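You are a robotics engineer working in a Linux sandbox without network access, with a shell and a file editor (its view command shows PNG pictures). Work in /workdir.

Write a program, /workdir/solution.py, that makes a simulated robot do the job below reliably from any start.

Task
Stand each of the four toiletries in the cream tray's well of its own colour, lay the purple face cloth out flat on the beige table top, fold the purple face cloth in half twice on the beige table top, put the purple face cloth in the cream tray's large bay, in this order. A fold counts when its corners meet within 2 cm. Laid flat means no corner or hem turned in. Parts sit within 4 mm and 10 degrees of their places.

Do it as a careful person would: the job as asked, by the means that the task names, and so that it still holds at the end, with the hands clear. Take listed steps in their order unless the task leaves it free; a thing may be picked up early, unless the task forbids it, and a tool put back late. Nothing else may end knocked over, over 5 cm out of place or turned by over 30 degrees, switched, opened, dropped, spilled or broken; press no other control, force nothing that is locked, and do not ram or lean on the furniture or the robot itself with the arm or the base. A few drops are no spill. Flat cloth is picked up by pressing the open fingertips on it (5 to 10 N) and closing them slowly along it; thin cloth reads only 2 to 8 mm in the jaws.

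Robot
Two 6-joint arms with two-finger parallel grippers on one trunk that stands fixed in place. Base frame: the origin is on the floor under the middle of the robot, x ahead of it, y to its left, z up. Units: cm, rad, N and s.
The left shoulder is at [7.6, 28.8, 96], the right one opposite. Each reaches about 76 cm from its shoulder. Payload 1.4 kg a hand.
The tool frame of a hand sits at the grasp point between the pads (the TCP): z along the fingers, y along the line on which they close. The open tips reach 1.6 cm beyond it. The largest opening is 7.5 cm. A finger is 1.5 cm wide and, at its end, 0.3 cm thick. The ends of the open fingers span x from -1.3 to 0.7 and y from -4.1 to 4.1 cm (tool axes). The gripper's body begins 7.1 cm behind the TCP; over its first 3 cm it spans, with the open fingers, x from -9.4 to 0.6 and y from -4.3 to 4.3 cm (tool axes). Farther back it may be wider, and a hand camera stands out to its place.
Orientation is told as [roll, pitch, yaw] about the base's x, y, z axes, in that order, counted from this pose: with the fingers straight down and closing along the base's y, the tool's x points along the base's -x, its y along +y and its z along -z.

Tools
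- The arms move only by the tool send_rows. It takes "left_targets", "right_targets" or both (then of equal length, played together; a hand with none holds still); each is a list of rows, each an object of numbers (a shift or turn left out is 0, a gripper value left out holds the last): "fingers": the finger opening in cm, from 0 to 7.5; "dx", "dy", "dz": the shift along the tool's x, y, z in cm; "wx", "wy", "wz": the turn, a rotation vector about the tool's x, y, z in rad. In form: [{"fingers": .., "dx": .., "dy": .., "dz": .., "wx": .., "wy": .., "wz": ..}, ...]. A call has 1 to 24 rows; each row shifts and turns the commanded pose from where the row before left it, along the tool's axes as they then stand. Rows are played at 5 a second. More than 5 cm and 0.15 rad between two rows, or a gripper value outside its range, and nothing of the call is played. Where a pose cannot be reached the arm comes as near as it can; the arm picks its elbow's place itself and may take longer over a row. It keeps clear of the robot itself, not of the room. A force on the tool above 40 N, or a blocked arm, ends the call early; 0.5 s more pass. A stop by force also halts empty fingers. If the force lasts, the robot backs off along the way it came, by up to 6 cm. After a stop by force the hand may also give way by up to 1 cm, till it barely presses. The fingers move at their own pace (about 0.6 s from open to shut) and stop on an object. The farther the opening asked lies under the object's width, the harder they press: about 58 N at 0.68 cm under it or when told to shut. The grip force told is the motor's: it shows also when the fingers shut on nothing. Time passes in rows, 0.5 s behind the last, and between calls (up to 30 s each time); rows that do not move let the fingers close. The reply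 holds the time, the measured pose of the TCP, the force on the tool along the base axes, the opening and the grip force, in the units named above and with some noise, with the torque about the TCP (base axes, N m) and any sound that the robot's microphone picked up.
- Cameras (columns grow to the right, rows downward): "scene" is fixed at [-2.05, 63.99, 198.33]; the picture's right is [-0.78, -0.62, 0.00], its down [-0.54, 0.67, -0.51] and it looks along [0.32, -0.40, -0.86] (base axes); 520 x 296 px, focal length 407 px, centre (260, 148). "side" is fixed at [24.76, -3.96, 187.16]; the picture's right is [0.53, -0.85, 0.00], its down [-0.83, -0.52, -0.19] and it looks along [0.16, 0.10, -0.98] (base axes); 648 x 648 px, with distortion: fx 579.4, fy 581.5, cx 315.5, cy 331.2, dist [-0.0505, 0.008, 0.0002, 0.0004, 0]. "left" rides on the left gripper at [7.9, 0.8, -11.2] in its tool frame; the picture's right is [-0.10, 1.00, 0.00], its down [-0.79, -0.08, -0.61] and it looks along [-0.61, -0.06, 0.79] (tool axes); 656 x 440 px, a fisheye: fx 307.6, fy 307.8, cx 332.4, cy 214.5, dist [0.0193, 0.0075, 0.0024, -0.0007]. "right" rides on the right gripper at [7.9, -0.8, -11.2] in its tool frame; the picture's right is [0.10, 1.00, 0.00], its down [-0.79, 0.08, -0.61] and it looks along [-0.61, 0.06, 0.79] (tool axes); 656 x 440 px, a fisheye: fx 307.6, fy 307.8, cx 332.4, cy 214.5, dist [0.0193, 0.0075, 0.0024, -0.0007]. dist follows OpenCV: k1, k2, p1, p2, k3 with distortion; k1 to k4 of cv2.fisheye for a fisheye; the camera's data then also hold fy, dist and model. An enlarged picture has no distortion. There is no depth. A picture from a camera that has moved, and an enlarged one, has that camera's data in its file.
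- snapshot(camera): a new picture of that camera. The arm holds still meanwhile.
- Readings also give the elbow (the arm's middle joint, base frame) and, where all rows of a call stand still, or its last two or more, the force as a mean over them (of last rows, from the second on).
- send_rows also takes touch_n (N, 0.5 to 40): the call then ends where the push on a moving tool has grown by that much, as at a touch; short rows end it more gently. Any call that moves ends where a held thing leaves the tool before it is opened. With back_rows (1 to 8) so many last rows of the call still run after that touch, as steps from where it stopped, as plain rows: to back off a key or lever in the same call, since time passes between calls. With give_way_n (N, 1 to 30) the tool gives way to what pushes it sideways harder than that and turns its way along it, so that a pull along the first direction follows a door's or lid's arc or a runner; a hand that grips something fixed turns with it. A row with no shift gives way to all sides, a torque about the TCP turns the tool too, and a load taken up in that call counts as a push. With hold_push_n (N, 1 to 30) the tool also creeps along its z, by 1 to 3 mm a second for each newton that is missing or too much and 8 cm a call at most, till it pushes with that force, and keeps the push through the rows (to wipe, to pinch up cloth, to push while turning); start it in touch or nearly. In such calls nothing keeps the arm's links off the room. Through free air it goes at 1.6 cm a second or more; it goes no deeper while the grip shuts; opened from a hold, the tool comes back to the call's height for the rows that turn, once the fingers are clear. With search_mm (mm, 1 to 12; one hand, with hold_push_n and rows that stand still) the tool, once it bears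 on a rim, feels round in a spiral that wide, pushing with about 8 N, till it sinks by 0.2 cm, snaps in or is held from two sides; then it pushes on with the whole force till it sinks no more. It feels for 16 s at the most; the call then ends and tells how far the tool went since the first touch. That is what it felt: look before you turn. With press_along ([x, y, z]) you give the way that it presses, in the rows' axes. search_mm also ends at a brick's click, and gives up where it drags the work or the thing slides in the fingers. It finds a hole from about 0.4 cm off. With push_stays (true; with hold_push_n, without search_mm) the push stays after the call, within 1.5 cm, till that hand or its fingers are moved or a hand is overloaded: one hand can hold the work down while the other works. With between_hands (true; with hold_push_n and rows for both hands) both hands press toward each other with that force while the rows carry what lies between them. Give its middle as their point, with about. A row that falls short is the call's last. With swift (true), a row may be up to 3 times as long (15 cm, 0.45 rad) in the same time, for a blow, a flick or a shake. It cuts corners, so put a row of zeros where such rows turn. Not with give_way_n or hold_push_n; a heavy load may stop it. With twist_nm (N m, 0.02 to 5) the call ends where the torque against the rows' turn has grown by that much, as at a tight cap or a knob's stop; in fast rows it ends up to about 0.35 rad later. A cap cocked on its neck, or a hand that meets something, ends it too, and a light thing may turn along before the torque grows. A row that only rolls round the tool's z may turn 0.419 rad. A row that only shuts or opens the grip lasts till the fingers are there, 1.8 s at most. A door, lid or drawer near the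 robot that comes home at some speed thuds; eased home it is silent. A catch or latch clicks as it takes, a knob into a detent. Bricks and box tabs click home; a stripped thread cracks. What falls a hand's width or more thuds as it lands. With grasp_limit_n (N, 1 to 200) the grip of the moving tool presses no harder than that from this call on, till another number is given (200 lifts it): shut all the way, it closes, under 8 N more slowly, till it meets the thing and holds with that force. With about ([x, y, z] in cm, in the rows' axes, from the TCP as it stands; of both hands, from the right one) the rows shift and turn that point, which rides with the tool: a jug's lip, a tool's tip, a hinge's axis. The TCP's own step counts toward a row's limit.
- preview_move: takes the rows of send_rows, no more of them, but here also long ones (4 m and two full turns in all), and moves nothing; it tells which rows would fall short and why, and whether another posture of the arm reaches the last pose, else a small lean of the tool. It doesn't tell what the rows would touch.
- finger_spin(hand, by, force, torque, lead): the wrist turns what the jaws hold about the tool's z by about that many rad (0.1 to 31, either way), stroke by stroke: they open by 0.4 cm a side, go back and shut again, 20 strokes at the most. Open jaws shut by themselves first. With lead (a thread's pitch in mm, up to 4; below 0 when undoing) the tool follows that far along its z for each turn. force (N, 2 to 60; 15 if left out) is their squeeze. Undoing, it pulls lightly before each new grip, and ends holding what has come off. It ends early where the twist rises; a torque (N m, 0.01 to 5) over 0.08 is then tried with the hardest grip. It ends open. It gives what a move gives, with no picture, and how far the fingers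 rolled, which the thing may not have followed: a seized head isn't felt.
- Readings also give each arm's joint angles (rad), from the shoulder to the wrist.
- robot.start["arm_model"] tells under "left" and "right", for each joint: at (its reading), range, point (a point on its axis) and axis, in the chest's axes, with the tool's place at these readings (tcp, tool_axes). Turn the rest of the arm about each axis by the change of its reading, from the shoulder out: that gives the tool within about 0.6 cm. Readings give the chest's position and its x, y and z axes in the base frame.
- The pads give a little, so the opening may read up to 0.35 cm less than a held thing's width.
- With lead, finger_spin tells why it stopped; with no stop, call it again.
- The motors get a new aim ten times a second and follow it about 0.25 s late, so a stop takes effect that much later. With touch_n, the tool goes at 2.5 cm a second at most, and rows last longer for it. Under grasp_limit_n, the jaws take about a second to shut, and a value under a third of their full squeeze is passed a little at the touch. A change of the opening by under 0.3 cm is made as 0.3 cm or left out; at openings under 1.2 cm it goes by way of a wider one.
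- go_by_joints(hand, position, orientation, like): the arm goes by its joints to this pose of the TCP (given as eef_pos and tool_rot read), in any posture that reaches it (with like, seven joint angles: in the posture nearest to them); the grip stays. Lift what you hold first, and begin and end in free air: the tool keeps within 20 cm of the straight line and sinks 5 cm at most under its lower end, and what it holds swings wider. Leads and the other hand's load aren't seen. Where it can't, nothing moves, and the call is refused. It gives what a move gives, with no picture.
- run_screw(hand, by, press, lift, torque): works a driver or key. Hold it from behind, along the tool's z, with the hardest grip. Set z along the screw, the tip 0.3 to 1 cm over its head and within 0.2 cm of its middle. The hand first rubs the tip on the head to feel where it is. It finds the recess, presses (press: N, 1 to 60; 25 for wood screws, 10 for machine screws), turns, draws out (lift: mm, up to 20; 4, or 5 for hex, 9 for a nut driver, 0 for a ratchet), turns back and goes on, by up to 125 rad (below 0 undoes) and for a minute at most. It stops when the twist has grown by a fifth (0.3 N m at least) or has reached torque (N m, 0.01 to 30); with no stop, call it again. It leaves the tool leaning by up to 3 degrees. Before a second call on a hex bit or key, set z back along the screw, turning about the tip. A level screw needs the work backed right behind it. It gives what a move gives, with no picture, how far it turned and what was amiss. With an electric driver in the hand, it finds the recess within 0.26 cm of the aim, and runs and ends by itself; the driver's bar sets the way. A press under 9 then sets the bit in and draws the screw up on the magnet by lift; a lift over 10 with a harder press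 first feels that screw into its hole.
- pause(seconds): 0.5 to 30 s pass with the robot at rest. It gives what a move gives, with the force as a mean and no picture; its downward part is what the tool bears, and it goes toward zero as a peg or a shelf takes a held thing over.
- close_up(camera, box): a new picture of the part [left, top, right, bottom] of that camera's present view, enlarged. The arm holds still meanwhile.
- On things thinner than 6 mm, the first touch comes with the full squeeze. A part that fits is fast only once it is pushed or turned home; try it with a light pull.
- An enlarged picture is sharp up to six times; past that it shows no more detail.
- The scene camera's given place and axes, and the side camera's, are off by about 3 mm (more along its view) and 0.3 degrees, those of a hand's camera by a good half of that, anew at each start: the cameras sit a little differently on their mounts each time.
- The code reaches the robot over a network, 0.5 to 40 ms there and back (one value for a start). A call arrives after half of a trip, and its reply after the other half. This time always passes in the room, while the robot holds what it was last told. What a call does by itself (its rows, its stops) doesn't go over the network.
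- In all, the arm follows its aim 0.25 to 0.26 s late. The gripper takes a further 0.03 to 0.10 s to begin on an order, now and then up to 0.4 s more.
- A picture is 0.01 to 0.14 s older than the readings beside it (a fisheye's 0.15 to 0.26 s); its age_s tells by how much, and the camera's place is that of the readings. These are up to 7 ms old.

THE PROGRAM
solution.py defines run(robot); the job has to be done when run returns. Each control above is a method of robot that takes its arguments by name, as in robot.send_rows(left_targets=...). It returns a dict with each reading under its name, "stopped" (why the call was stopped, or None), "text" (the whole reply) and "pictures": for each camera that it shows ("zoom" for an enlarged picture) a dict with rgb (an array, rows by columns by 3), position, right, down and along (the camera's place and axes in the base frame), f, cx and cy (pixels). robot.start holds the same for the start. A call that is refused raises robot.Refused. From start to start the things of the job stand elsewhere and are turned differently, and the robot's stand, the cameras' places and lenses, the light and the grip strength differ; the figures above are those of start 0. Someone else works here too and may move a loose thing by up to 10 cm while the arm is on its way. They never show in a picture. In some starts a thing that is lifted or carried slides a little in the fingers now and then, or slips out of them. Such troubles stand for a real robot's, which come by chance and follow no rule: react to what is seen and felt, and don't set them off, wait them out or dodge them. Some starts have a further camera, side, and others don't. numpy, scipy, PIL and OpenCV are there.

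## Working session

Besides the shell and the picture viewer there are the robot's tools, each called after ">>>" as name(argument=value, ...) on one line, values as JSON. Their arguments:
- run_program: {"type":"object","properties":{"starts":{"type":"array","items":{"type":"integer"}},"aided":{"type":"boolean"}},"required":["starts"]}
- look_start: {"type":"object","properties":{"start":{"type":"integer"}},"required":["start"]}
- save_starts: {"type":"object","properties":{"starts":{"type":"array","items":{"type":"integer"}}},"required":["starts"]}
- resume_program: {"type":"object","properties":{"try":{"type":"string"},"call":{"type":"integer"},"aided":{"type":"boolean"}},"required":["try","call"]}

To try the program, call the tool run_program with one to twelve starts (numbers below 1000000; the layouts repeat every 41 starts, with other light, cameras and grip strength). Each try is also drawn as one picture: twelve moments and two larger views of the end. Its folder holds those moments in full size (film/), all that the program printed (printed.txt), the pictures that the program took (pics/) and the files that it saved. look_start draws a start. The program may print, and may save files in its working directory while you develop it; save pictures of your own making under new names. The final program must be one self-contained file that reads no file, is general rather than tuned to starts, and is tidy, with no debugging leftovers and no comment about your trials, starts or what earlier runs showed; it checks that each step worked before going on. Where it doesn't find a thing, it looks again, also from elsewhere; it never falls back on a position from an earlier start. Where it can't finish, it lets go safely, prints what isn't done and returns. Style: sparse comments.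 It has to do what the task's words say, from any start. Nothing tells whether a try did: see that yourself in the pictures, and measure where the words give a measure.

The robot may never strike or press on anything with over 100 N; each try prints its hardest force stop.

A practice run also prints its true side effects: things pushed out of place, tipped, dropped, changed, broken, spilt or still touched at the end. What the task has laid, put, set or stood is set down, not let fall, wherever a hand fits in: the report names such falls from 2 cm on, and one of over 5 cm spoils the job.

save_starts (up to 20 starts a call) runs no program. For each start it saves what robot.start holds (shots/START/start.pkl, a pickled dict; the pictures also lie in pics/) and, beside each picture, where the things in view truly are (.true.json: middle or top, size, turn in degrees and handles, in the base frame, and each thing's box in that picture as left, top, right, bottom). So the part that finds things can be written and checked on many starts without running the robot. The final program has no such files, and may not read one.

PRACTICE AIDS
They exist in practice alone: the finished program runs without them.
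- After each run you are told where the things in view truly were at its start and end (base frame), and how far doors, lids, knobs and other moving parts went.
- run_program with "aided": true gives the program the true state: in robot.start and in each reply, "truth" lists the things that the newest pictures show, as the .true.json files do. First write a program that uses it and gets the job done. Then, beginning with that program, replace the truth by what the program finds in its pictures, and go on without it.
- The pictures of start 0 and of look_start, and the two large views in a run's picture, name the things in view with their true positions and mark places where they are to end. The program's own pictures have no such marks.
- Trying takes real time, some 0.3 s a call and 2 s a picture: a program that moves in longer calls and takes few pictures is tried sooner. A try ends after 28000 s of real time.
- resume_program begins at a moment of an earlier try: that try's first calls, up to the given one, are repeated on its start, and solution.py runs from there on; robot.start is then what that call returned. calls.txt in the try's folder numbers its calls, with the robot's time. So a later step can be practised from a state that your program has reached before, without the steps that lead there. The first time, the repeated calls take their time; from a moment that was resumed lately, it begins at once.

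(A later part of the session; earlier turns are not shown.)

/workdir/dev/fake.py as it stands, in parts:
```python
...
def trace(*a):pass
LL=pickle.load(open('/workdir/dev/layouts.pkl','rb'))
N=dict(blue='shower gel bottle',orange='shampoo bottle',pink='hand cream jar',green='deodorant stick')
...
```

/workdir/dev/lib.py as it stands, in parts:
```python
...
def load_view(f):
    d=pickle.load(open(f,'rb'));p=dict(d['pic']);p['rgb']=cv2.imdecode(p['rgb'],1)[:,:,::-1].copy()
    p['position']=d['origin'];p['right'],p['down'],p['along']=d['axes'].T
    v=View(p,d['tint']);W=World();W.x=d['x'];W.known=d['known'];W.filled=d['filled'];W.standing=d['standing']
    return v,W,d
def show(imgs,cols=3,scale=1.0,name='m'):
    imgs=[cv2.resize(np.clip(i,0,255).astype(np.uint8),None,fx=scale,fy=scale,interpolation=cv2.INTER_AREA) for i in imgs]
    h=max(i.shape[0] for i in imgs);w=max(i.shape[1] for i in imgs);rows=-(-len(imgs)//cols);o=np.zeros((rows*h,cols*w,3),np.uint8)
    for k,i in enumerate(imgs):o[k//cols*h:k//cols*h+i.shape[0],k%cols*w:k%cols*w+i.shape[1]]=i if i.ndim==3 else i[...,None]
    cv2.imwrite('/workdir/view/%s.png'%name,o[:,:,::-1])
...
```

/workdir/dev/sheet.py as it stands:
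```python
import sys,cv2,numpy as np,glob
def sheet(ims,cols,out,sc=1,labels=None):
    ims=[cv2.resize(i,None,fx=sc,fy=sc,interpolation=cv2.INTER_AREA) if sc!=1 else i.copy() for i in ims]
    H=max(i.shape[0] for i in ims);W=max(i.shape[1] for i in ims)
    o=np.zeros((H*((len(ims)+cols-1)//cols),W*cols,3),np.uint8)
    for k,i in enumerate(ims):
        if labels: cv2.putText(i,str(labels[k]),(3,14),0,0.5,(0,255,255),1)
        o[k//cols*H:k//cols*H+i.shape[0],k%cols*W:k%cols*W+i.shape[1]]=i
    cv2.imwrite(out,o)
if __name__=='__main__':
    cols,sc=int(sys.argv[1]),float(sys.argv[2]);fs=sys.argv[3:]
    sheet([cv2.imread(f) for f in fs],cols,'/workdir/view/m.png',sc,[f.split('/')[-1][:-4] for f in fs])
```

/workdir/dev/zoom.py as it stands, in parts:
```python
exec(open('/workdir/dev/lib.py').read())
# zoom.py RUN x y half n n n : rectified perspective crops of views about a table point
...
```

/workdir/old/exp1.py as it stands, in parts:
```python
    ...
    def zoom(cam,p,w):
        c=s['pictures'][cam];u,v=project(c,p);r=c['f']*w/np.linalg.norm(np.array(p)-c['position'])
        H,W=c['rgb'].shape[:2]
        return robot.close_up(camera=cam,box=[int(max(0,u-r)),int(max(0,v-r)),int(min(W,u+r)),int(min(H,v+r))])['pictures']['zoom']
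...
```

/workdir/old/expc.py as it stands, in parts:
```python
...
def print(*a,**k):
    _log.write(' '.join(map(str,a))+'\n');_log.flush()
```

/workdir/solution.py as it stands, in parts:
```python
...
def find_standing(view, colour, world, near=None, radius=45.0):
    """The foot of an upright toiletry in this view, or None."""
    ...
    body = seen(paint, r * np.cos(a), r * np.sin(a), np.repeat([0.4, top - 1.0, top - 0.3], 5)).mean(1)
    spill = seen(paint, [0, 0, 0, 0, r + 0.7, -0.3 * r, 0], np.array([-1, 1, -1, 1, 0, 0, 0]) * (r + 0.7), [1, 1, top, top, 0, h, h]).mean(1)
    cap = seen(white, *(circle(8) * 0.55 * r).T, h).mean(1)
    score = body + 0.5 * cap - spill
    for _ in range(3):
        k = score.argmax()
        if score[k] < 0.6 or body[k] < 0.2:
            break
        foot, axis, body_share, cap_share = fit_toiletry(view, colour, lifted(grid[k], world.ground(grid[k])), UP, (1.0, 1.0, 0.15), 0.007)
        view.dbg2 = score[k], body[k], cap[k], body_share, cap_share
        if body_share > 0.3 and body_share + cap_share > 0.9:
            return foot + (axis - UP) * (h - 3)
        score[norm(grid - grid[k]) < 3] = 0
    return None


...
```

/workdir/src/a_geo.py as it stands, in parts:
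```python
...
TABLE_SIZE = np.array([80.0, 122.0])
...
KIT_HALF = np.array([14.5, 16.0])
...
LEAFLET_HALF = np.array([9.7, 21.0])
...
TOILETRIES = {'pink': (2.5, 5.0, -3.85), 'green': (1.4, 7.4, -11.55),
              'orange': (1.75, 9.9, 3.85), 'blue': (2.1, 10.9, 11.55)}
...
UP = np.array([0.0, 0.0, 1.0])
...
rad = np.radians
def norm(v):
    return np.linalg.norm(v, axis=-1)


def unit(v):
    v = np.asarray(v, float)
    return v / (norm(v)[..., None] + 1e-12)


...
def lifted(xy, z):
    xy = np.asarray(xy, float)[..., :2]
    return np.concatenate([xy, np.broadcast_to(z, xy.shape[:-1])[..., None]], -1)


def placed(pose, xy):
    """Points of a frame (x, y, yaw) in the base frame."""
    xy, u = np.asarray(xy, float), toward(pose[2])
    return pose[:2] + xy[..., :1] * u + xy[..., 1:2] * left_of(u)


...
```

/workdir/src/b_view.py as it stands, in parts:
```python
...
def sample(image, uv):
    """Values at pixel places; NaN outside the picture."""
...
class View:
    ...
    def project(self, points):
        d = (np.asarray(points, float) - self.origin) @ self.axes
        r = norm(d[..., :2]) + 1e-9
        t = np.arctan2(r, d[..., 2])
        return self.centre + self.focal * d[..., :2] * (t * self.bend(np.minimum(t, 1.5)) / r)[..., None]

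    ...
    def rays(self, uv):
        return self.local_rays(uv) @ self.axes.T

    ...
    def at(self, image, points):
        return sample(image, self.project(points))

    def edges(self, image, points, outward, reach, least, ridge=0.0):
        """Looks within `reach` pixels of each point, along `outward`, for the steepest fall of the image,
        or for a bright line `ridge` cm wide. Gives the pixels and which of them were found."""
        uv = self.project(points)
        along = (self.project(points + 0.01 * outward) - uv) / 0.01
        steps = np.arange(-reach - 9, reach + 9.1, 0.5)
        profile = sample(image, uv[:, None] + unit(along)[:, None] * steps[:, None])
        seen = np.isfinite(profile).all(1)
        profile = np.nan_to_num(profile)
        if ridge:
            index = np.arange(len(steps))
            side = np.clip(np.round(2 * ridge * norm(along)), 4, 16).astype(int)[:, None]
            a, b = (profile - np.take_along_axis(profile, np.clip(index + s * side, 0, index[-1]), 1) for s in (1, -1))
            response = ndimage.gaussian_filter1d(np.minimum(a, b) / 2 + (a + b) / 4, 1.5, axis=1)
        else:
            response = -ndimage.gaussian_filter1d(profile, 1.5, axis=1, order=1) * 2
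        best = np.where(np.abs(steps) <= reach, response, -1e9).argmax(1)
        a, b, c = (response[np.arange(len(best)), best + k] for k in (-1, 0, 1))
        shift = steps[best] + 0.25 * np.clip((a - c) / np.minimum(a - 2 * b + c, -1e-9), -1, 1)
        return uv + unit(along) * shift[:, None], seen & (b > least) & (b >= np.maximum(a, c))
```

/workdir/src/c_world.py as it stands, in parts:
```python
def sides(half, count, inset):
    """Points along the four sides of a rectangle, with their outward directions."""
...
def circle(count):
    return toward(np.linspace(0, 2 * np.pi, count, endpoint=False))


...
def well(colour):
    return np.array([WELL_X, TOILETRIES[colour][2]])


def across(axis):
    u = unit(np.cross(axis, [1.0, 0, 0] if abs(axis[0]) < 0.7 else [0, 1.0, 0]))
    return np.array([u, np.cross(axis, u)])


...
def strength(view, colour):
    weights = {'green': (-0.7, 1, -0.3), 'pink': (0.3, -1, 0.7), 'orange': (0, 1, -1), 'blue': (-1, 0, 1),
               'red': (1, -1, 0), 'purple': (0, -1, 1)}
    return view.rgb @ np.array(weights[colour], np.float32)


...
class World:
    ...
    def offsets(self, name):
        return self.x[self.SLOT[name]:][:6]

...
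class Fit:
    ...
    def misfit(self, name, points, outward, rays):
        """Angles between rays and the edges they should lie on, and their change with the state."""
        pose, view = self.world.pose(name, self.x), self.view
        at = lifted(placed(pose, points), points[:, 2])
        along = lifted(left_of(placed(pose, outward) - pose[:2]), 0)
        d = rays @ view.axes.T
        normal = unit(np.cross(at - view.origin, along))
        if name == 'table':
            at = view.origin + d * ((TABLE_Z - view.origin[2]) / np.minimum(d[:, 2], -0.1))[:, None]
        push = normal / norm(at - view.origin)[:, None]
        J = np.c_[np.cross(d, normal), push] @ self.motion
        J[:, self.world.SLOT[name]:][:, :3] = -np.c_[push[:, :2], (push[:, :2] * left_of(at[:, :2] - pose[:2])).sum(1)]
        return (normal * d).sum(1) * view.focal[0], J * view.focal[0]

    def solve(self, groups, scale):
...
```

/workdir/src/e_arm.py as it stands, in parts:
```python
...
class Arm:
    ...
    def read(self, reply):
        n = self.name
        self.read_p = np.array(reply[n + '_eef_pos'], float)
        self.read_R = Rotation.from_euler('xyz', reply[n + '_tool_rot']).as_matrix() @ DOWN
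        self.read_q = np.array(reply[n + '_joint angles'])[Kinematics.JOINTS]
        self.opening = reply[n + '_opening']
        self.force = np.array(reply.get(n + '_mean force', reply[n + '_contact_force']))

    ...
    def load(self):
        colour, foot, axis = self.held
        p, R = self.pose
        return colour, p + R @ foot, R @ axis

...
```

View /workdir/start0/pics/000_scene.png

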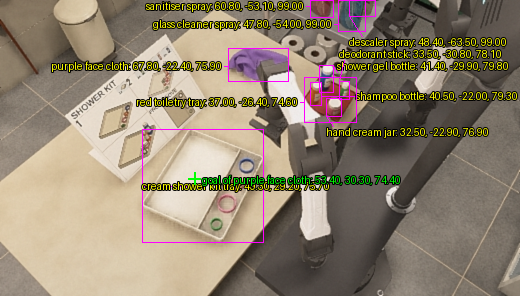

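```bash
cd /workdir && cat > dev/plot.py <<'EOF'
exec(open('/workdir/dev/lib.py').read())
LL=pickle.load(open('/workdir/dev/layouts.pkl','rb'))
ims=[]
for k in range(41):
    l=LL[k];im=np.full((170,230,3),255,np.uint8);px=lambda P:np.int32(np.c_[(75-np.array(P)[:,1])*1.8,(100-np.array(P)[:,0])*1.8])
    def rect(p,h,c):cv2.polylines(im,[px(placed(np.array([p[0],p[1],rad(p[2])]),np.array([[1,1],[1,-1],[-1,-1],[-1,1]])*h))],True,c,1,cv2.LINE_AA)
    rect([*l['table'][:2],0],TABLE_SIZE/2,(150,150,150));rect(l['tray'],KIT_HALF,(160,120,0));rect(l['red'],[8,8],(255,0,0));rect(l['leaf'],LEAFLET_HALF,(0,0,0))
    for c in TOILETRIES:cv2.circle(im,tuple(px([placed(np.r_[l['tray'][:2],rad(l['tray'][2])],well(c))])[0].tolist()),3,(0,150,0),1)
    cv2.polylines(im,[px(np.array(l['cloth'])[:,:2])],True,(150,0,200),1,cv2.LINE_AA)
    for y in(30,-30):cv2.circle(im,tuple(px([[6,y]])[0].tolist()),3,(0,0,255),-1)
    cv2.putText(im,str(k),(2,14),0,.5,(0,0,0),1);ims.append(im)
show(ims,7)
EOF
python3 dev/plot.py; grep -h "out of reach\|short" runs/02[0-4]*/log.txt | head -5 | cut -c1-300
```

```text
353.8   send 29 [('l', 24, [35.7, 26.99, 102.28], 0.21, [2.0, -3.0, 1.0])] row 20 (row 20: joint 6 at its end (1 is at the shoulder); short by 0.4 cm and 0.07 rad)
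```

View /workdir/view/m.png

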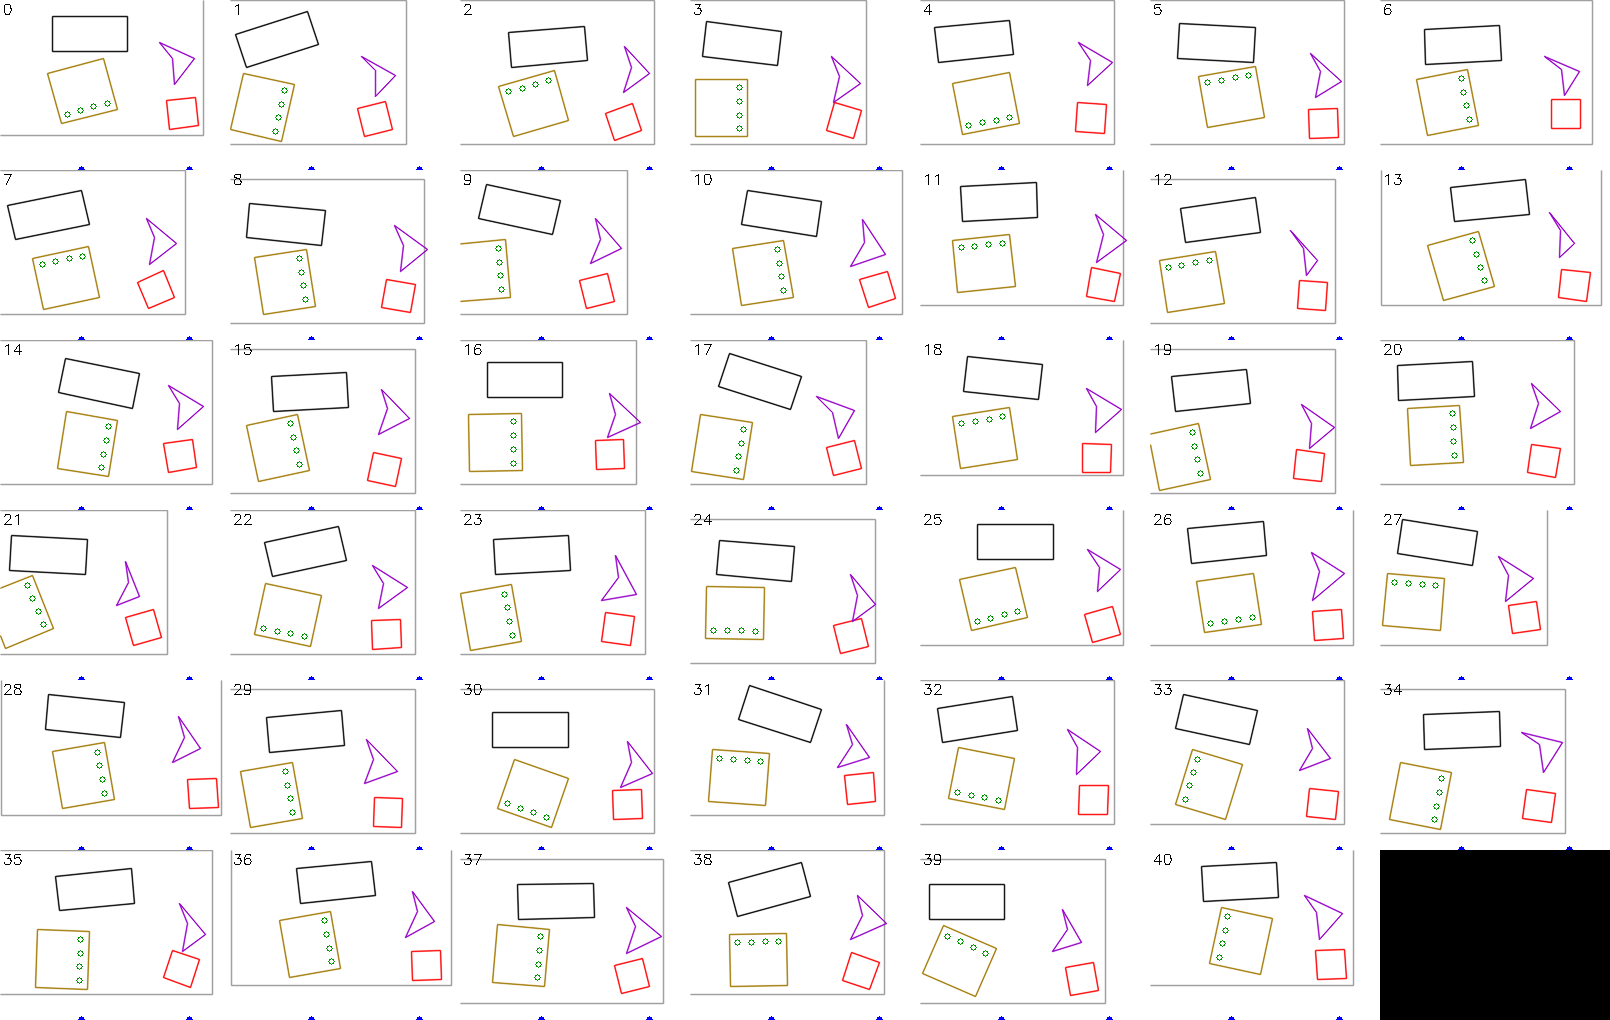

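```bash
cd /workdir && cat dev/held.py dev/finds.py dev/zoom.py; ls runs | tr '\n' ' '; grep -E "load|TROUBLE|carry" runs/017_start28/log.txt | cut -c1-220 | head -30
```

```text
exec(open('/workdir/dev/lib.py').read())
I=[]
for f in sys.argv[2:]:
    v,W,d=load_view('runs/%s.pkl'%f);im=v.raw.copy();p,R=d['pose']
    if d['held']:
        c,foot,axis=d['held'];foot,axis=p+R@foot,R@axis
        for u in v.project(outline(c,foot,axis,v.origin)[0]):cv2.circle(im,tuple(u.astype(int).tolist()),1,(0,255,255),-1)
    for c in TOILETRIES:
        for u in v.project(lifted(placed(W.pose('kit'),well(c)+circle(24)*(TOILETRIES[c][0]+.5)),RING_Z)):cv2.circle(im,tuple(u.astype(int).tolist()),1,(255,255,0),-1)
    for u in v.project(lifted(placed(W.pose('kit'),kit_rim(20)[0]),RIM_Z)):cv2.circle(im,tuple(u.astype(int).tolist()),1,(255,0,0),-1)
    I.append(im[:290,110:550])
show(I,3,float(sys.argv[1]))
exec(open('/workdir/dev/lib.py').read())
NAMES = dict(blue='shower gel bottle', orange='shampoo bottle', pink='hand cream jar', green='deodorant stick')
for run in sys.argv[1:]:
  for f in sorted(glob.glob('runs/%s/v*.pkl'%run)):
    v,W,d=load_view(f);o=[]
    for c in TOILETRIES:
        t=np.array(d['T'][NAMES[c]]['centre']);t[2]-=TOILETRIES[c][1]/2
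        if norm(t[:2]-d['pose'][0][:2])>4 or (d['held'] and d['held'][0]==c):continue
        v.dbg2=[0]*5
        r=find_standing(v,c,W,t,14)
        o.append('%s %s %s'%(c[0],None if r is None else (r-t),np.round(np.array(v.dbg2[3:],float),1)))
    if o:print(f[-8:-4],d['arm'][0],'z%.0f'%v.origin[2],*o,sep=' | ')
exec(open('/workdir/dev/lib.py').read())
# zoom.py RUN x y half n n n : rectified perspective crops of views about a table point
run,x,y,half=sys.argv[1],*map(float,sys.argv[2:5]);I=[]
for n in sys.argv[5:]:
    v,W,d=load_view('runs/%s/v%03d.pkl'%(run,int(n)));c=np.array([x,y,75]);a=unit(c-v.origin);r=unit(np.cross(a,UP));dn=np.cross(a,r)
    g=np.linspace(-half,half,440);P=c+g[None,:,None]*r+g[:,None,None]*dn
    I.append(np.nan_to_num(v.at(v.raw,P))*1.3)
show(I,3,1)
004_start0 005_start4 005_start6 006_start11 006_start20 007_start1 007_start12 007_start14 007_start17 007_start2 007_start21 007_start27 007_start28 007_start33 007_start39 007_start40 007_start7 008_start10 008_start36 008_start39 009_start36 010_start10 010_start36 011_start10 011_start36 011_start37 011_start39 012_start10 013_start10 014_start10 015_start10 016_start12 016_start13 016_start27 016_start5 017_start10 017_start11 017_start12 017_start28 017_start36 017_start6 018_start6 019_start6 020_start6 021_start6 022_start6 023_start6 024_start6  23.6 carry green right None
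 45.6  load green off [-0.48 -0.26] z 78.62 tilt [0.61 0.37] moved [-0.15 -0.02  0.17] share 0.65 true [-0.36 -0.65] [78.8, 86.2] 1
 49.7  load green off [0.17 0.07] z 76.61 tilt [-1.54  0.12] moved [ 0.03 -0.02 -0.07] share 0.38 true [ 0.24 -0.35] [76.9, 84.4] 0
 53.7  load green off [ 0.05 -0.1 ] z 77.05 tilt [ 0.09 -0.25] moved [-0.02 -0.03 -0.09] share 0.5 true [ 0.14 -0.55] [77.3, 84.8] 1
 57.8  load green off [-0.05 -0.22] z 76.42 tilt [0.29 0.41] moved [-0.09  0.09  0.04] share 0.33 true [ 0.14 -0.65] [76.7, 84.1] 1
 67.7 carry pink right None
 88.2  load pink off [-0.32 -0.53] z 78.26 tilt [2.74 0.63] moved [-0.17 -0.04  0.28] share 0.32 true [-0.24 -0.38] [78.1, 83.2] 1
 92.3  load pink off [-0.    0.13] z 76.92 tilt [ 0.65 -0.35] moved [-0.09  0.06  0.23] share 0.4 true [-0.04  0.02] [76.8, 81.9] 1
 96.3  load pink off [-0.15 -0.12] z 77.14 tilt [ 1.55 -0.35] moved [-0.15 -0.09  0.31] share 0.57 true [-0.14 -0.08] [77.0, 82.1] 1
100.4  load pink off [ 0.1  -0.04] z 77.05 tilt [-0.09 -0.11] moved [ 0.01 -0.08  0.02] share 0.46 true [0.06 0.12] [76.7, 82.0] 2
104.8  load pink off [-0.27 -0.35] z 76.63 tilt [2.19 0.2 ] moved [-0.12 -0.14  0.1 ] share 0.35 true [-0.14  0.12] [76.3, 81.6] 2
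108.8  load pink off [0.   0.29] z 77.34 tilt [ 0.38 -0.68] moved [-0.04 -0.01  0.03] share 0.44 true [-0.04  0.42] [77.0, 82.3] 3
112.8  load pink off [-0.08 -0.31] z 76.69 tilt [0.23 0.05] moved [-0.12 -0.21  0.07] share 0.65 true [-0.04  0.12] [76.2, 81.6] 3
116.9  load pink off [-0.15 -0.16] z 76.9 tilt [ 1.05 -0.19] moved [-0.04 -0.16  0.12] share 0.58 true [-0.04  0.42] [76.3, 81.7] 4
124.4  load pink off [0.24 0.18] z 76.91 tilt [-0.26 -0.77] moved [-0.03 -0.1   0.04] share 0.54 true [0.26 0.82] [76.2, 81.8] 5
128.5  load pink off [ 0.15 -0.  ] z 76.81 tilt [-1.23  0.04] moved [-0.02 -0.07  0.01] share 0.58 true [0.16 0.72] [76.0, 81.7] 5
131.7  load pink off [-0.16  0.06] z 76.89 tilt [0.25 0.05] moved [-0.05 -0.09  0.07] share 0.64 true [-0.04  0.92] [76.1, 81.6] 4
135.7  load pink off [-0.05 -0.07] z 76.95 tilt [0.66 0.1 ] moved [-0.03 -0.11  0.08] share 0.58 true [0.16 0.92] [76.1, 81.6] 4
143.3  load pink off [0.5  0.34] z 77.03 tilt [ 0.14 -1.61] moved [-0.03 -0.09  0.05] share 0.48 true [0.66 1.32] [76.1, 81.7] 6
147.5  load pink off [ 0.14 -0.14] z 77.11 tilt [-0.07 -0.11] moved [-0.01 -0.08  0.04] share 0.58 true [0.36 1.02] [76.1, 81.8] 6
151.6  load pink off [0.03 0.22] z 77.21 tilt [ 0.1  -0.77] moved [-0.07 -0.13  0.07] share 0.52 true [0.26 1.42] [76.1, 81.8] 6
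155.5  load pink off [0.03 0.2 ] z 77.25 tilt [-0.45 -0.53] moved [-0.05 -0.07  0.05] share 0.54 true [0.26 1.52] [76.1, 81.8] 6
163.1  load pink off [0.18 0.32] z 77.27 tilt [-0.27 -1.65] moved [ 0.03 -0.05  0.03] share 0.46 true [0.46 1.72] [76.1, 81.8] 7
167.1  load pink off [0.09 0.12] z 77.32 tilt [-1.11 -0.45] moved [ 0.   -0.04  0.03] share 0.5 true [0.36 1.52] [76.1, 81.8] 7
171.2  load pink off [0.14 0.2 ] z 77.26 tilt [-1.09 -0.2 ] moved [-0.   -0.   -0.01] share 0.52 true [0.46 1.62] [76.1, 81.7] 6
175.2  load pink off [0.2  0.29] z 77.18 tilt [-1.57 -0.5 ] moved [ 0.02 -0.   -0.04] share 0.52 true [0.46 1.62] [76.1, 81.6] 5
182.8 TROUBLE the pink one does not go into its well
183.8 carry orange right [35.  0. 74.]
198.2  load orange off [-17.39 -20.71] z 76.34 tilt [ 0.22 -0.06] moved [-0.07  0.04 -0.03] share 0.64 true [-17.43 -19.62] [76.3, 86.3] 1
204.3 carry orange left None
```

```bash
cd /workdir && python3 - <<'EOF'
import pickle,glob
for run in ['017_start28','017_start6','016_start13']:
    print(run,[(f[-7:-4],d['held'][0][0]) for f in sorted(glob.glob('runs/%s/v*.pkl'%run)) for d in [pickle.load(open(f,'rb'))] if d['held']])
EOF
```

```text
017_start28 [('011', 'g'), ('012', 'g'), ('013', 'g'), ('014', 'g'), ('017', 'p'), ('018', 'p'), ('019', 'p'), ('020', 'p'), ('021', 'p'), ('022', 'p'), ('023', 'p'), ('024', 'p'), ('025', 'p'), ('026', 'p'), ('027', 'p'), ('028', 'p'), ('029', 'p'), ('030', 'p'), ('031', 'p'), ('032', 'p'), ('033', 'p'), ('034', 'p'), ('035', 'p'), ('036', 'p'), ('038', 'o'), ('041', 'o'), ('042', 'o'), ('043', 'o'), ('046', 'b'), ('049', 'b'), ('050', 'b'), ('051', 'b'), ('052', 'b')]
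017_start6 [('010', 'p'), ('011', 'p'), ('012', 'p'), ('013', 'p'), ('016', 'g'), ('017', 'g'), ('018', 'g'), ('019', 'g'), ('022', 'o'), ('023', 'o'), ('024', 'o'), ('025', 'o'), ('028', 'b'), ('031', 'b'), ('032', 'b'), ('033', 'b'), ('034', 'b')]
016_start13 [('010', 'g'), ('011', 'g'), ('012', 'g'), ('013', 'g'), ('018', 'p'), ('019', 'p'), ('020', 'p'), ('021', 'p'), ('024', 'o'), ('027', 'o'), ('028', 'o'), ('031', 'b'), ('034', 'b'), ('035', 'b')]
```

```bash
cd /workdir && python3 dev/held.py 1.1 017_start28/v011 017_start28/v017 017_start28/v019 017_start28/v038 017_start28/v041 017_start28/v046 017_start6/v010 017_start6/v033 016_start13/v018
```

```text
(no output)
```

View /workdir/view/m.png

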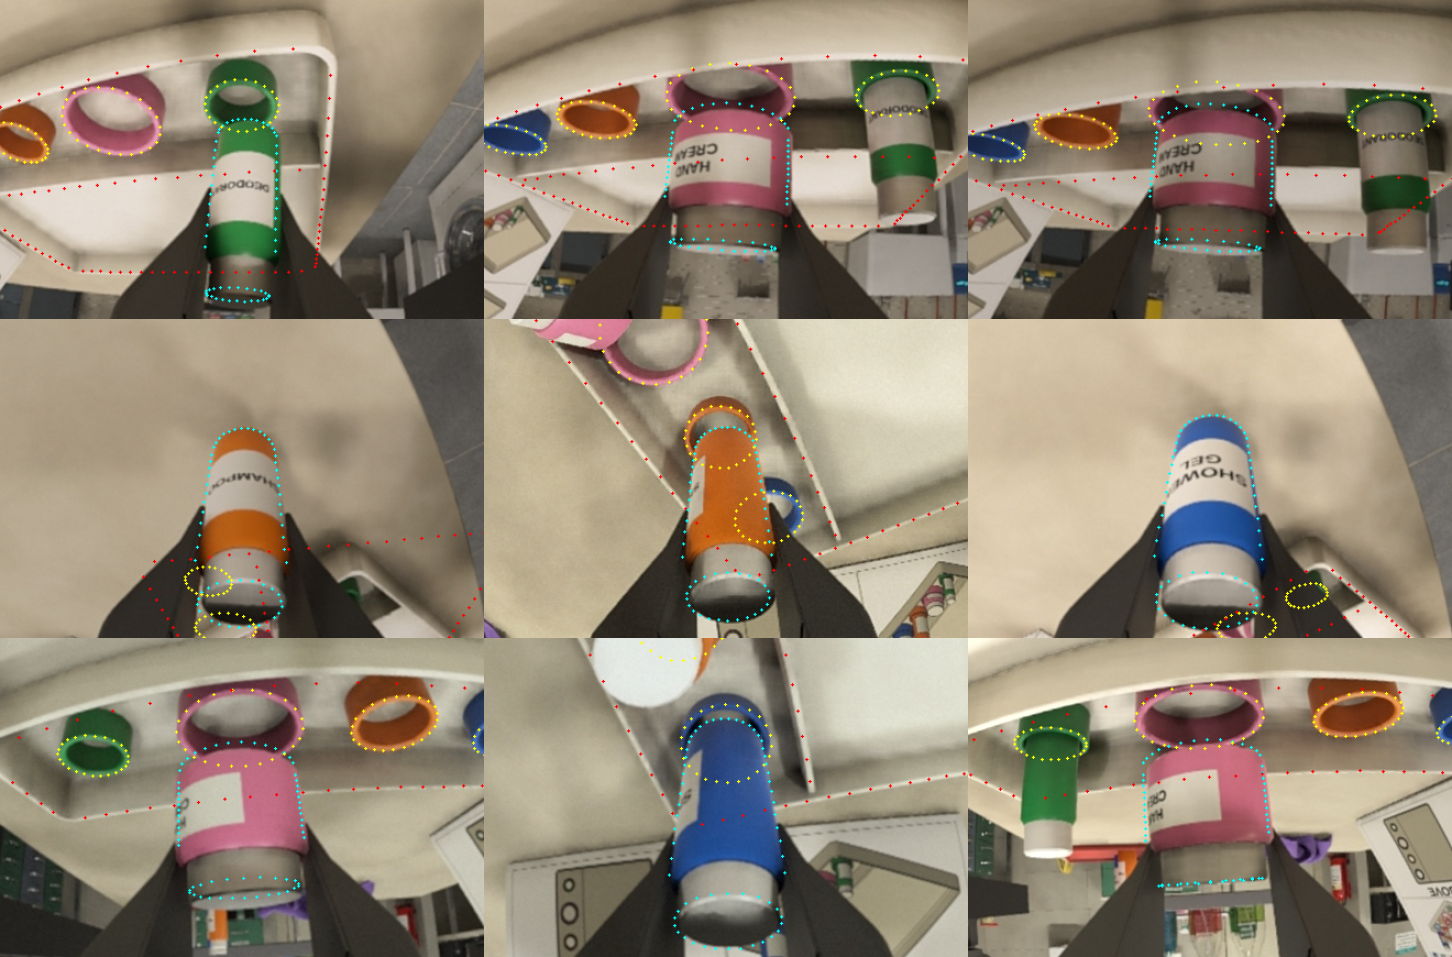

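```bash
cd /workdir && cp -r src old/src_ctx4 && python3 - <<'EOF'
import re
p='src/b_view.py';s=open(p).read()
s=s.replace('''        uv = self.project(points)
        along = (self.project(points + 0.01 * outward) - uv) / 0.01
        steps = np.arange(-reach - 9, reach + 9.1, 0.5)
        profile = sample(image, uv[:, None] + unit(along)[:, None] * steps[:, None])
''','''        uv, zoom = self.project(points), self.zoom(points)
        along = (self.project(points + 0.01 * outward) - uv) / 0.01
        way, steps = unit(along) * zoom[:, None], np.arange(-reach - 9, reach + 9.1, 0.5)
        profile = sample(image, uv[:, None] + way[:, None] * steps[:, None])
''')
s=s.replace("np.round(2 * ridge * norm(along)), 4, 16)","np.round(2 * ridge * norm(along) / zoom), 4, 16)")
s=s.replace("return uv + unit(along) * shift[:, None], seen","return uv + way * shift[:, None], seen")
s=s.replace('''    def edges(self,''','''    def zoom(self, points):
        """How many pixels count as one at these points: more where they are very near."""
        return np.clip(18 / norm(points - self.origin), 1, 3)

    def edges(self,''')
open(p,'w').write(s)
p='src/c_world.py';s=open(p).read()
s=s.replace('''        return (normal * d).sum(1) * view.focal[0], J * view.focal[0]''','''        pixels = view.focal[0] / view.zoom(at)
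        return (normal * d).sum(1) * pixels, J * pixels[:, None]''')
open(p,'w').write(s)
EOF
cat > src/d_find.py <<'EOF'


CAP_SHARE = 0.85
CAP_HEIGHT = 1.4
FLANK, BASE, SHOULDER, CAP = range(4)
PARTS = np.repeat([FLANK, BASE, SHOULDER, CAP], [24, 14, 14, 24])


def outline(colour, foot, axis, eye):
    """The edges of a toiletry as seen from `eye`, in the order of PARTS: points, tangents and outward directions."""
    r, h, _ = TOILETRIES[colour]
    height, body = (eye - foot) @ axis, h - CAP_HEIGHT
    front = eye - foot - axis * height
    graze = math.acos(min(r / norm(front), 0.9))
    front, side = unit(front), np.cross(axis, unit(front))

    def ring(angles):
        return np.cos(angles)[:, None] * front + np.sin(angles)[:, None] * side

    flanks, arc = ring(np.repeat([-graze, graze], 12)), ring(np.linspace(-0.85, 0.85, 14) * graze)
    base = arc if height > 0 else ring(np.pi + np.linspace(-0.85, 0.85, 14) * (np.pi - graze))
    cap = ring(np.linspace(0, 2 * np.pi, 24, endpoint=False))
    points = foot + np.r_[flanks * r + np.tile(np.linspace(0.3, body - 0.3, 12), 2)[:, None] * axis, base * r,
                          arc * r * (CAP_SHARE if height > body else 1) + body * axis, cap * r * CAP_SHARE + h * axis]
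    tangents = np.r_[np.tile(axis, (24, 1)), np.cross(axis, np.r_[base, arc, cap])]
    outward = np.r_[flanks, base - axis, axis - np.sign(height - body) * arc, cap]
    return points, tangents, outward


def purity(view, colour):
    return strength(view, 'purple' if colour == 'pink' else colour) * 180 / (view.value + 20)


def fit_toiletry(view, colour, foot, axis, doubt, tilt=1e-4, parts=(FLANK, BASE, SHOULDER, CAP), reaches=(10, 5, 2.5)):
    """Refines a toiletry's foot and axis on its edges. Also gives the share of each part's edges that were found."""
    images, top = (purity(view, colour), view.rgb[..., 2].copy()), PARTS == CAP
    information = np.diag(1 / np.square([*doubt, tilt, tilt]))
    x, basis, start = np.zeros(5), across(axis), (foot, axis)
    for reach in reaches:
        points, _, outward = outline(colour, foot, axis, view.origin)
        uv, ok = np.zeros((len(points), 2)), np.zeros(len(points), bool)
        for image, part in zip(images, (~top, top)):
            uv[part], ok[part] = view.edges(image, points[part], outward[part], reach, 4)
        clear = (view.at(view.gripper, points) < 0.1) & np.isin(PARTS, parts)
        ok &= clear & (sample(view.gripper, uv) < 0.1)
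        d, pixels = view.rays(uv), view.focal[0] / view.zoom(points)
        for _ in range(4):
            points, tangents, _ = outline(colour, foot, axis, view.origin)
            normal = unit(np.cross(points - view.origin, tangents))
            r = (normal * d).sum(1) * pixels
            push = -normal * (pixels / norm(points - view.origin))[:, None]
            J = np.c_[push, (push @ basis.T) * ((points - foot) @ axis)[:, None]]
            weight = ok / (1 + (4 * r / reach) ** 2)
            x = x - np.linalg.solve(J.T @ (J * weight[:, None]) + information, J.T @ (r * weight) + information @ x)
            foot, axis = start[0] + x[:3], unit(start[1] + x[3:] @ basis)
    view.dbg = uv, ok, r * np.sign((normal * outward).sum(1))
    return foot, axis, np.bincount(PARTS, ok & (np.abs(r) < 1.3)) / np.maximum(np.bincount(PARTS, clear), 9)
EOF
sed -n '/^def find_standing/,$p' old/src_ctx4/d_find.py | sed '1i\\n' >> src/d_find.py
python3 - <<'EOF'
p='/workdir/src/d_find.py';s=open(p).read()
s=s.replace('''foot, axis, body_share, cap_share = fit_toiletry(''','''foot, axis, shares = fit_toiletry(''').replace('''score[k], body[k], cap[k], body_share, cap_share''','''score[k], body[k], cap[k], *shares''').replace("if body_share > 0.3 and body_share + cap_share > 0.9:","if shares[:CAP].sum() > 0.9 and shares.sum() > 1.5:")
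open(p,'w').write(s)
EOF
cat > dev/finds.py <<'EOF'
exec(open('/workdir/dev/lib.py').read())
NAMES = dict(blue='shower gel bottle', orange='shampoo bottle', pink='hand cream jar', green='deodorant stick')
E={c:[] for c in TOILETRIES};RES={c:[] for c in TOILETRIES}
for run in sys.argv[1:]:
  for f in sorted(glob.glob('runs/%s/v*.pkl'%run)):
    v,W,d=load_view(f);o=[]
    for c in TOILETRIES:
        t=np.array(d['T'][NAMES[c]]['centre']);t[2]-=TOILETRIES[c][1]/2
        if norm(t[:2]-d['pose'][0][:2])>4 or (d['held'] and d['held'][0]==c) or c in W.filled:continue
        v.dbg2=[0]*7
        r=find_standing(v,c,W,t,14)
        if r is not None:E[c].append(r-t);RES[c].append([np.median(v.dbg[2][v.dbg[1]&(PARTS==k)]) for k in range(4)])
        if r is None or norm((r-t)[:2])>.4:print(f[5:-4],c,None if r is None else r-t,np.round(np.array(v.dbg2,float),2))
for c in E:print(c,len(E[c]),np.std(E[c],0),np.mean(E[c],0),np.nanmean(RES[c],0))
EOF
python3 dev/finds.py 017_start{6,10,11,12,28,36} 016_start{5,12,13,27} 2>&1 | grep -v -i warn | tail -30
```

```text
  return _methods._mean(a, axis=axis, dtype=dtype,
  ret = ret.dtype.type(ret / rcount)
017_start6/v009 pink [ 0.26 -0.67 -0.02] [1.4  0.9  1.   0.54 0.71 0.86 0.5 ]
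017_start6/v015 green [ 0.51 -0.11 -0.21] [1.19 0.69 1.   0.75 1.   0.93 0.92]
017_start10/v009 pink [-0.04 -1.44  0.28] [1.36 0.87 1.   0.54 0.79 0.64 0.42]
017_start10/v010 pink [-0.17 -1.49  0.35] [1.38 0.88 1.   0.54 0.43 0.79 0.21]
017_start10/v011 green [ 0.39 -0.29 -0.15] [1.22 0.72 1.   0.71 0.93 1.   0.81]
017_start11/v004 green None [0. 0. 0. 0. 0. 0. 0.]
017_start11/v026 green [ 0.28 -1.13  0.32] [1.25 0.85 0.8  0.62 0.29 1.   0.29]
017_start11/v027 orange [ 0.81 -0.78  0.31] [1.17 0.67 1.   0.4  0.   1.   0.35]
017_start12/v004 green [ 0.32  0.41 -0.02] [0.82 0.32 1.   1.   1.   1.   0.88]
017_start28/v010 green [ 0.48 -0.31 -0.34] [1.09 0.59 1.   0.67 1.   0.86 0.55]
017_start36/v009 green [ 0.47 -0.25 -0.26] [1.18 0.7  0.97 0.71 1.   1.   0.81]
017_start36/v013 pink [ 0.66 -1.42  0.79] [1.26 0.8  0.93 0.54 0.64 0.93 0.3 ]
016_start5/v004 green None [0. 0. 0. 0. 0. 0. 0.]
016_start5/v009 pink [ 0.34 -0.58  0.02] [1.38 0.88 1.   0.67 0.64 0.57 0.83]
016_start5/v011 pink [ 0.34 -0.63 -0.04] [1.26 0.89 0.75 0.83 0.79 0.5  0.78]
016_start12/v004 green [ 0.35  0.47 -0.02] [0.79 0.29 1.   1.   1.   1.   0.92]
016_start12/v006 pink [0.23 0.37 0.08] [1.35 0.85 1.   1.   0.21 0.86 1.  ]
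016_start13/v015 pink [ 0.45 -0.94  0.2 ] [1.38 0.88 1.   0.54 0.79 1.   0.46]
016_start13/v017 pink [ 0.14 -0.4  -0.19] [1.37 0.89 0.99 0.71 0.86 0.93 0.89]
016_start27/v009 green [ 0.38 -0.18 -0.28] [1.07 0.57 1.   0.92 0.57 1.   0.56]
016_start27/v015 pink [ 0.46  0.02 -0.18] [1.31 0.81 1.   0.62 0.43 0.86 0.96]
016_start27/v021 orange [ 0.43 -0.04 -0.03] [1.17 0.67 1.   0.59 0.   1.   0.83]
pink 30 [0.18 0.52 0.18] [ 0.16 -0.17  0.08] [ 0.15 -0.8  -0.23  0.31]
green 16 [0.15 0.34 0.16] [ 0.27 -0.14 -0.1 ] [ 0.05 -0.49 -0.22  0.16]
orange 14 [0.23 0.23 0.1 ] [ 0.14 -0.07  0.01] [-0.05 -0.11 -0.05  0.11]
blue 20 [0.1  0.12 0.05] [ 0.08  0.   -0.03] [ 0.17 -0.41 -0.11  0.09]
```

```bash
cd /workdir && cat > dev/seefit.py <<'EOF'
exec(open('/workdir/dev/lib.py').read())
NAMES = dict(blue='shower gel bottle', orange='shampoo bottle', pink='hand cream jar', green='deodorant stick')
I=[]
for a in sys.argv[1:]:
    f,c=a.split(':');v,W,d=load_view('runs/%s.pkl'%f);t=np.array(d['T'][NAMES[c]]['centre']);t[2]-=TOILETRIES[c][1]/2
    r=find_standing(v,c,W,t,14);m=v.project(t+2*UP).astype(int);K=2.2;im=cv2.resize(v.raw,None,fx=K,fy=K)
    for u in v.project(outline(c,t,UP,v.origin)[0]):cv2.circle(im,tuple((u*K).astype(int).tolist()),1,(0,255,255),-1)
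    if hasattr(v,'dbg'):
        for u,ok,e in zip(*v.dbg):
            if ok:cv2.circle(im,tuple((u*K).astype(int).tolist()),2,(0,255,0) if abs(e)<1.3 else (255,0,0),-1)
    im=np.pad(im,((300,300),(300,300),(0,0)));m=(m*K).astype(int)+300;I.append(im[m[1]-200:m[1]+200,m[0]-220:m[0]+220]);print(a,r is not None and r-t,d['T'][NAMES[c]].get('tilt'))
show(I,3,1)
EOF
python3 dev/seefit.py 017_start10/v009:pink 017_start36/v013:pink 016_start13/v015:pink 017_start28/v010:green 017_start11/v026:green 017_start11/v027:orange
```

```text
017_start10/v009:pink [-0.04 -1.44  0.28] 0
017_start36/v013:pink [ 0.66 -1.42  0.79] 0
016_start13/v015:pink [ 0.45 -0.94  0.2 ] 0
017_start28/v010:green [ 0.48 -0.31 -0.34] 0
017_start11/v026:green [ 0.28 -1.13  0.32] 0
017_start11/v027:orange [ 0.81 -0.78  0.31] 0
```

View /workdir/view/m.png

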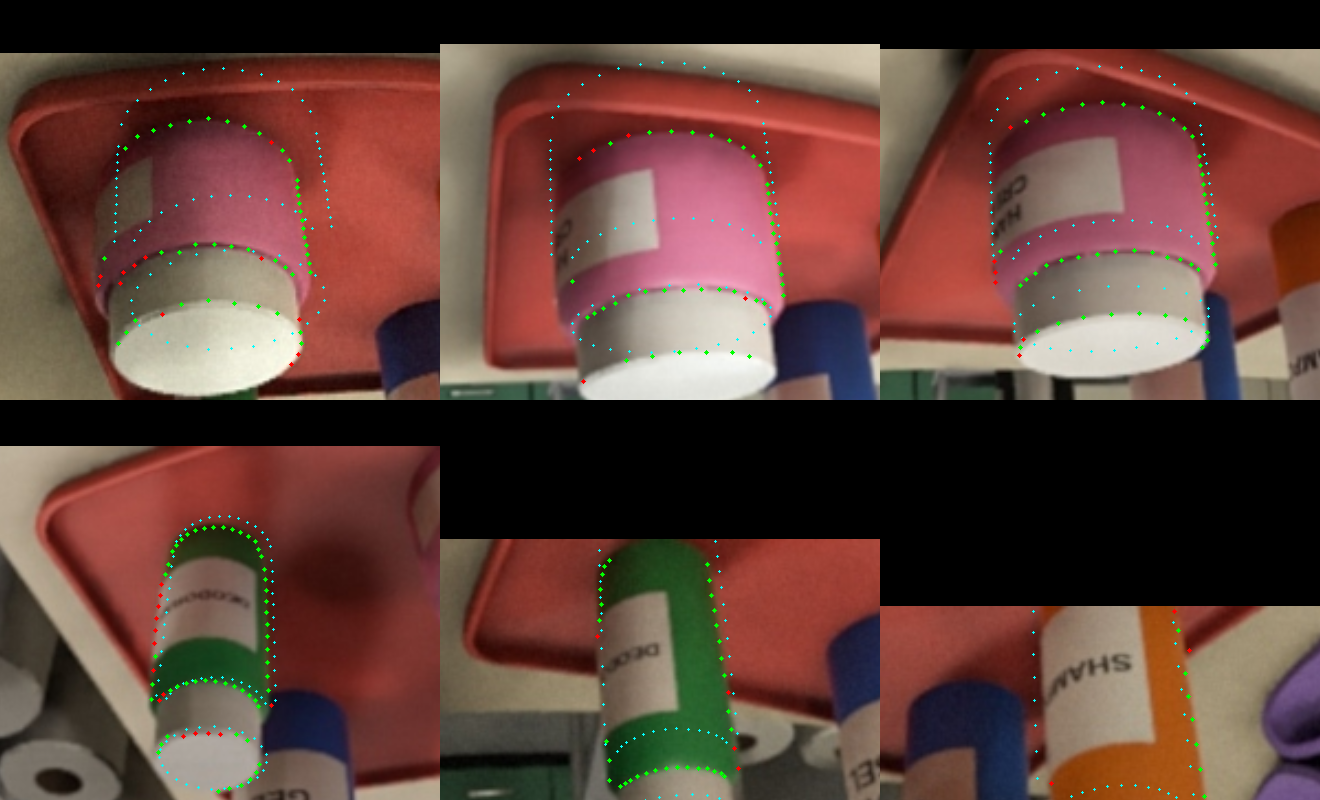

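```bash
cd /workdir && grep -E " look |carry|TROUBLE" runs/017_start10/log.txt | head -16 | cut -c1-200; python3 - <<'EOF'
exec(open('/workdir/dev/lib.py').read())
I=[]
for f in ['017_start10/v008','017_start10/v009','017_start36/v013','017_start11/v026']:
    v,W,d=load_view('runs/%s.pkl'%f);im=v.raw.copy();t=d['T']['red toiletry tray']
    print(f,v.origin,np.degrees(W.offsets(d['arm'])).round(1),W.x[W.SLOT[d['arm']]+9:][:3],W.pose('red'),t['centre'],t['yaw'],t['size'],W.pose('table'))
    for pose,col in ((W.pose('red'),(255,255,0)),(np.r_[t['centre'][:2],rad(t['yaw'])],(0,255,255))):
      for z in (74,75.2):
        for u in v.project(lifted(placed(pose,sides([8,8],30,0)[0]),z)):cv2.circle(im,tuple(u.astype(int).tolist()),1,col,-1)
    I.append(im[:300])
show(I,2,1.1)
EOF
```

```text
  3.9  look 1 left [45] set() kit [0. 0. 0.] red [0. 0. 0.] sl [ 0.  0.  0.  0.  0. -0.] real 10
  3.9  look 2 right [47] set() kit [0. 0. 0.] red [0. 0. 0.] sl [-0.  -0.  -0.  -0.  -0.1  0. ] real 15
  8.1  look 3 left [43] {'kit'} kit [43.62 34.87  4.86] red [0. 0. 0.] sl [ 0.2  0.1  0.   0.1 -0.  -0.1] real 24
  8.1  look 4 right [42, 40] set() kit [43.47 34.75  4.86] red [0. 0. 0.] sl [-0.1  0.  -0.  -0.1 -0.   0. ] real 28
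 13.8  look 5 left [42, 41] {'kit'} kit [43.31 34.65  4.87] red [0. 0. 0.] sl [-0.  -0.1 -0.1  0.1 -0.1 -0. ] real 38
 13.8  look 6 right [47] {'red', 'kit'} kit [43.28 34.72  4.87] red [ 33.83 -29.66   0.29] sl [-0.1  0.1  0.  -0.  -0.   0. ] real 42
 18.8  look 7 left [42, 28] {'kit'} kit [43.27 34.67  4.87] red [ 33.85 -29.68   0.29] sl [-0.1 -0.  -0.   0.   0.1 -0. ] real 51
 18.8  look 8 right [42, 41] {'red'} kit [43.23 34.6   4.87] red [ 34.02 -29.61   0.3 ] sl [ 0.1 -0.  -0.1 -0.2 -0.1 -0. ] real 54
 18.8 carry pink left None
 30.6  look 9 left [] set() kit [43.22 34.6   4.87] red [ 34.01 -29.62   0.3 ] sl [-0. -0. -0.  0.  0. -0.] real 75
 33.2  look 10 left [] set() kit [43.21 34.6   4.87] red [ 33.99 -29.62   0.3 ] sl [-0.1 -0.  -0.  -0.   0.  -0. ] real 82
 33.2 TROUBLE the pink one is not where it was
 34.7 carry green right None
 46.4  look 11 right [50] set() kit [43.18 34.6   4.87] red [ 33.9  -29.57   0.29] sl [ 0.1 -0.  -0.1 -0.  -0.1 -0. ] real 104
 59.6  look 12 right [31] {'kit'} kit [43.23 34.7   4.87] red [ 33.85 -29.52   0.29] sl [-0.   0.3  0.2  0.1  0.1 -0.2] real 132
 61.8  look 13 right [42] {'kit'} kit [43.21 34.74  4.87] red [ 33.83 -29.5    0.29] sl [-0.2  0.3  0.2  0.   0.  -0.1] real 140
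017_start10/v008 [ 23.55 -41.49 109.11] [-0.2  0.   0.1 -0.7  0.1  2.4] [-0.12  0.02  0.06] [ 34.02 -29.61   0.3 ] [33.7, -29.3, 74.6] -73.0 [16.0, 16.0, 1.2] [59.82 17.62 -0.  ]
017_start10/v009 [ 24.8  -14.14  87.11] [-0.4  0.2  0.2  7.4 -0.9  1.4] [ 0.1   0.03 -0.35] [ 34.01 -29.62   0.3 ] [33.7, -29.3, 74.6] -73.0 [16.0, 16.0, 1.2] [59.81 17.62 -0.  ]
017_start36/v013 [ 26.97 -17.26  84.21] [-0.1 -0.  -0.4 -4.8  1.2 -2.8] [ 0.15  0.04 -0.17] [ 35.96 -34.14   0.04] [35.7, -34.2, 74.6] -88.0 [16.0, 16.0, 1.2] [64.53 12.98 -0.  ]
017_start11/v026 [ 27.55 -17.15  86.42] [-0.2 -0.1  0.2 -0.3 -0.4 -0.5] [-0.02 -0.07 -0.1 ] [ 36.38 -26.67  -0.2 ] [36.2, -26.8, 74.6] -101.0 [16.0, 16.0, 1.2] [64.63 23.09 -0.  ]
```

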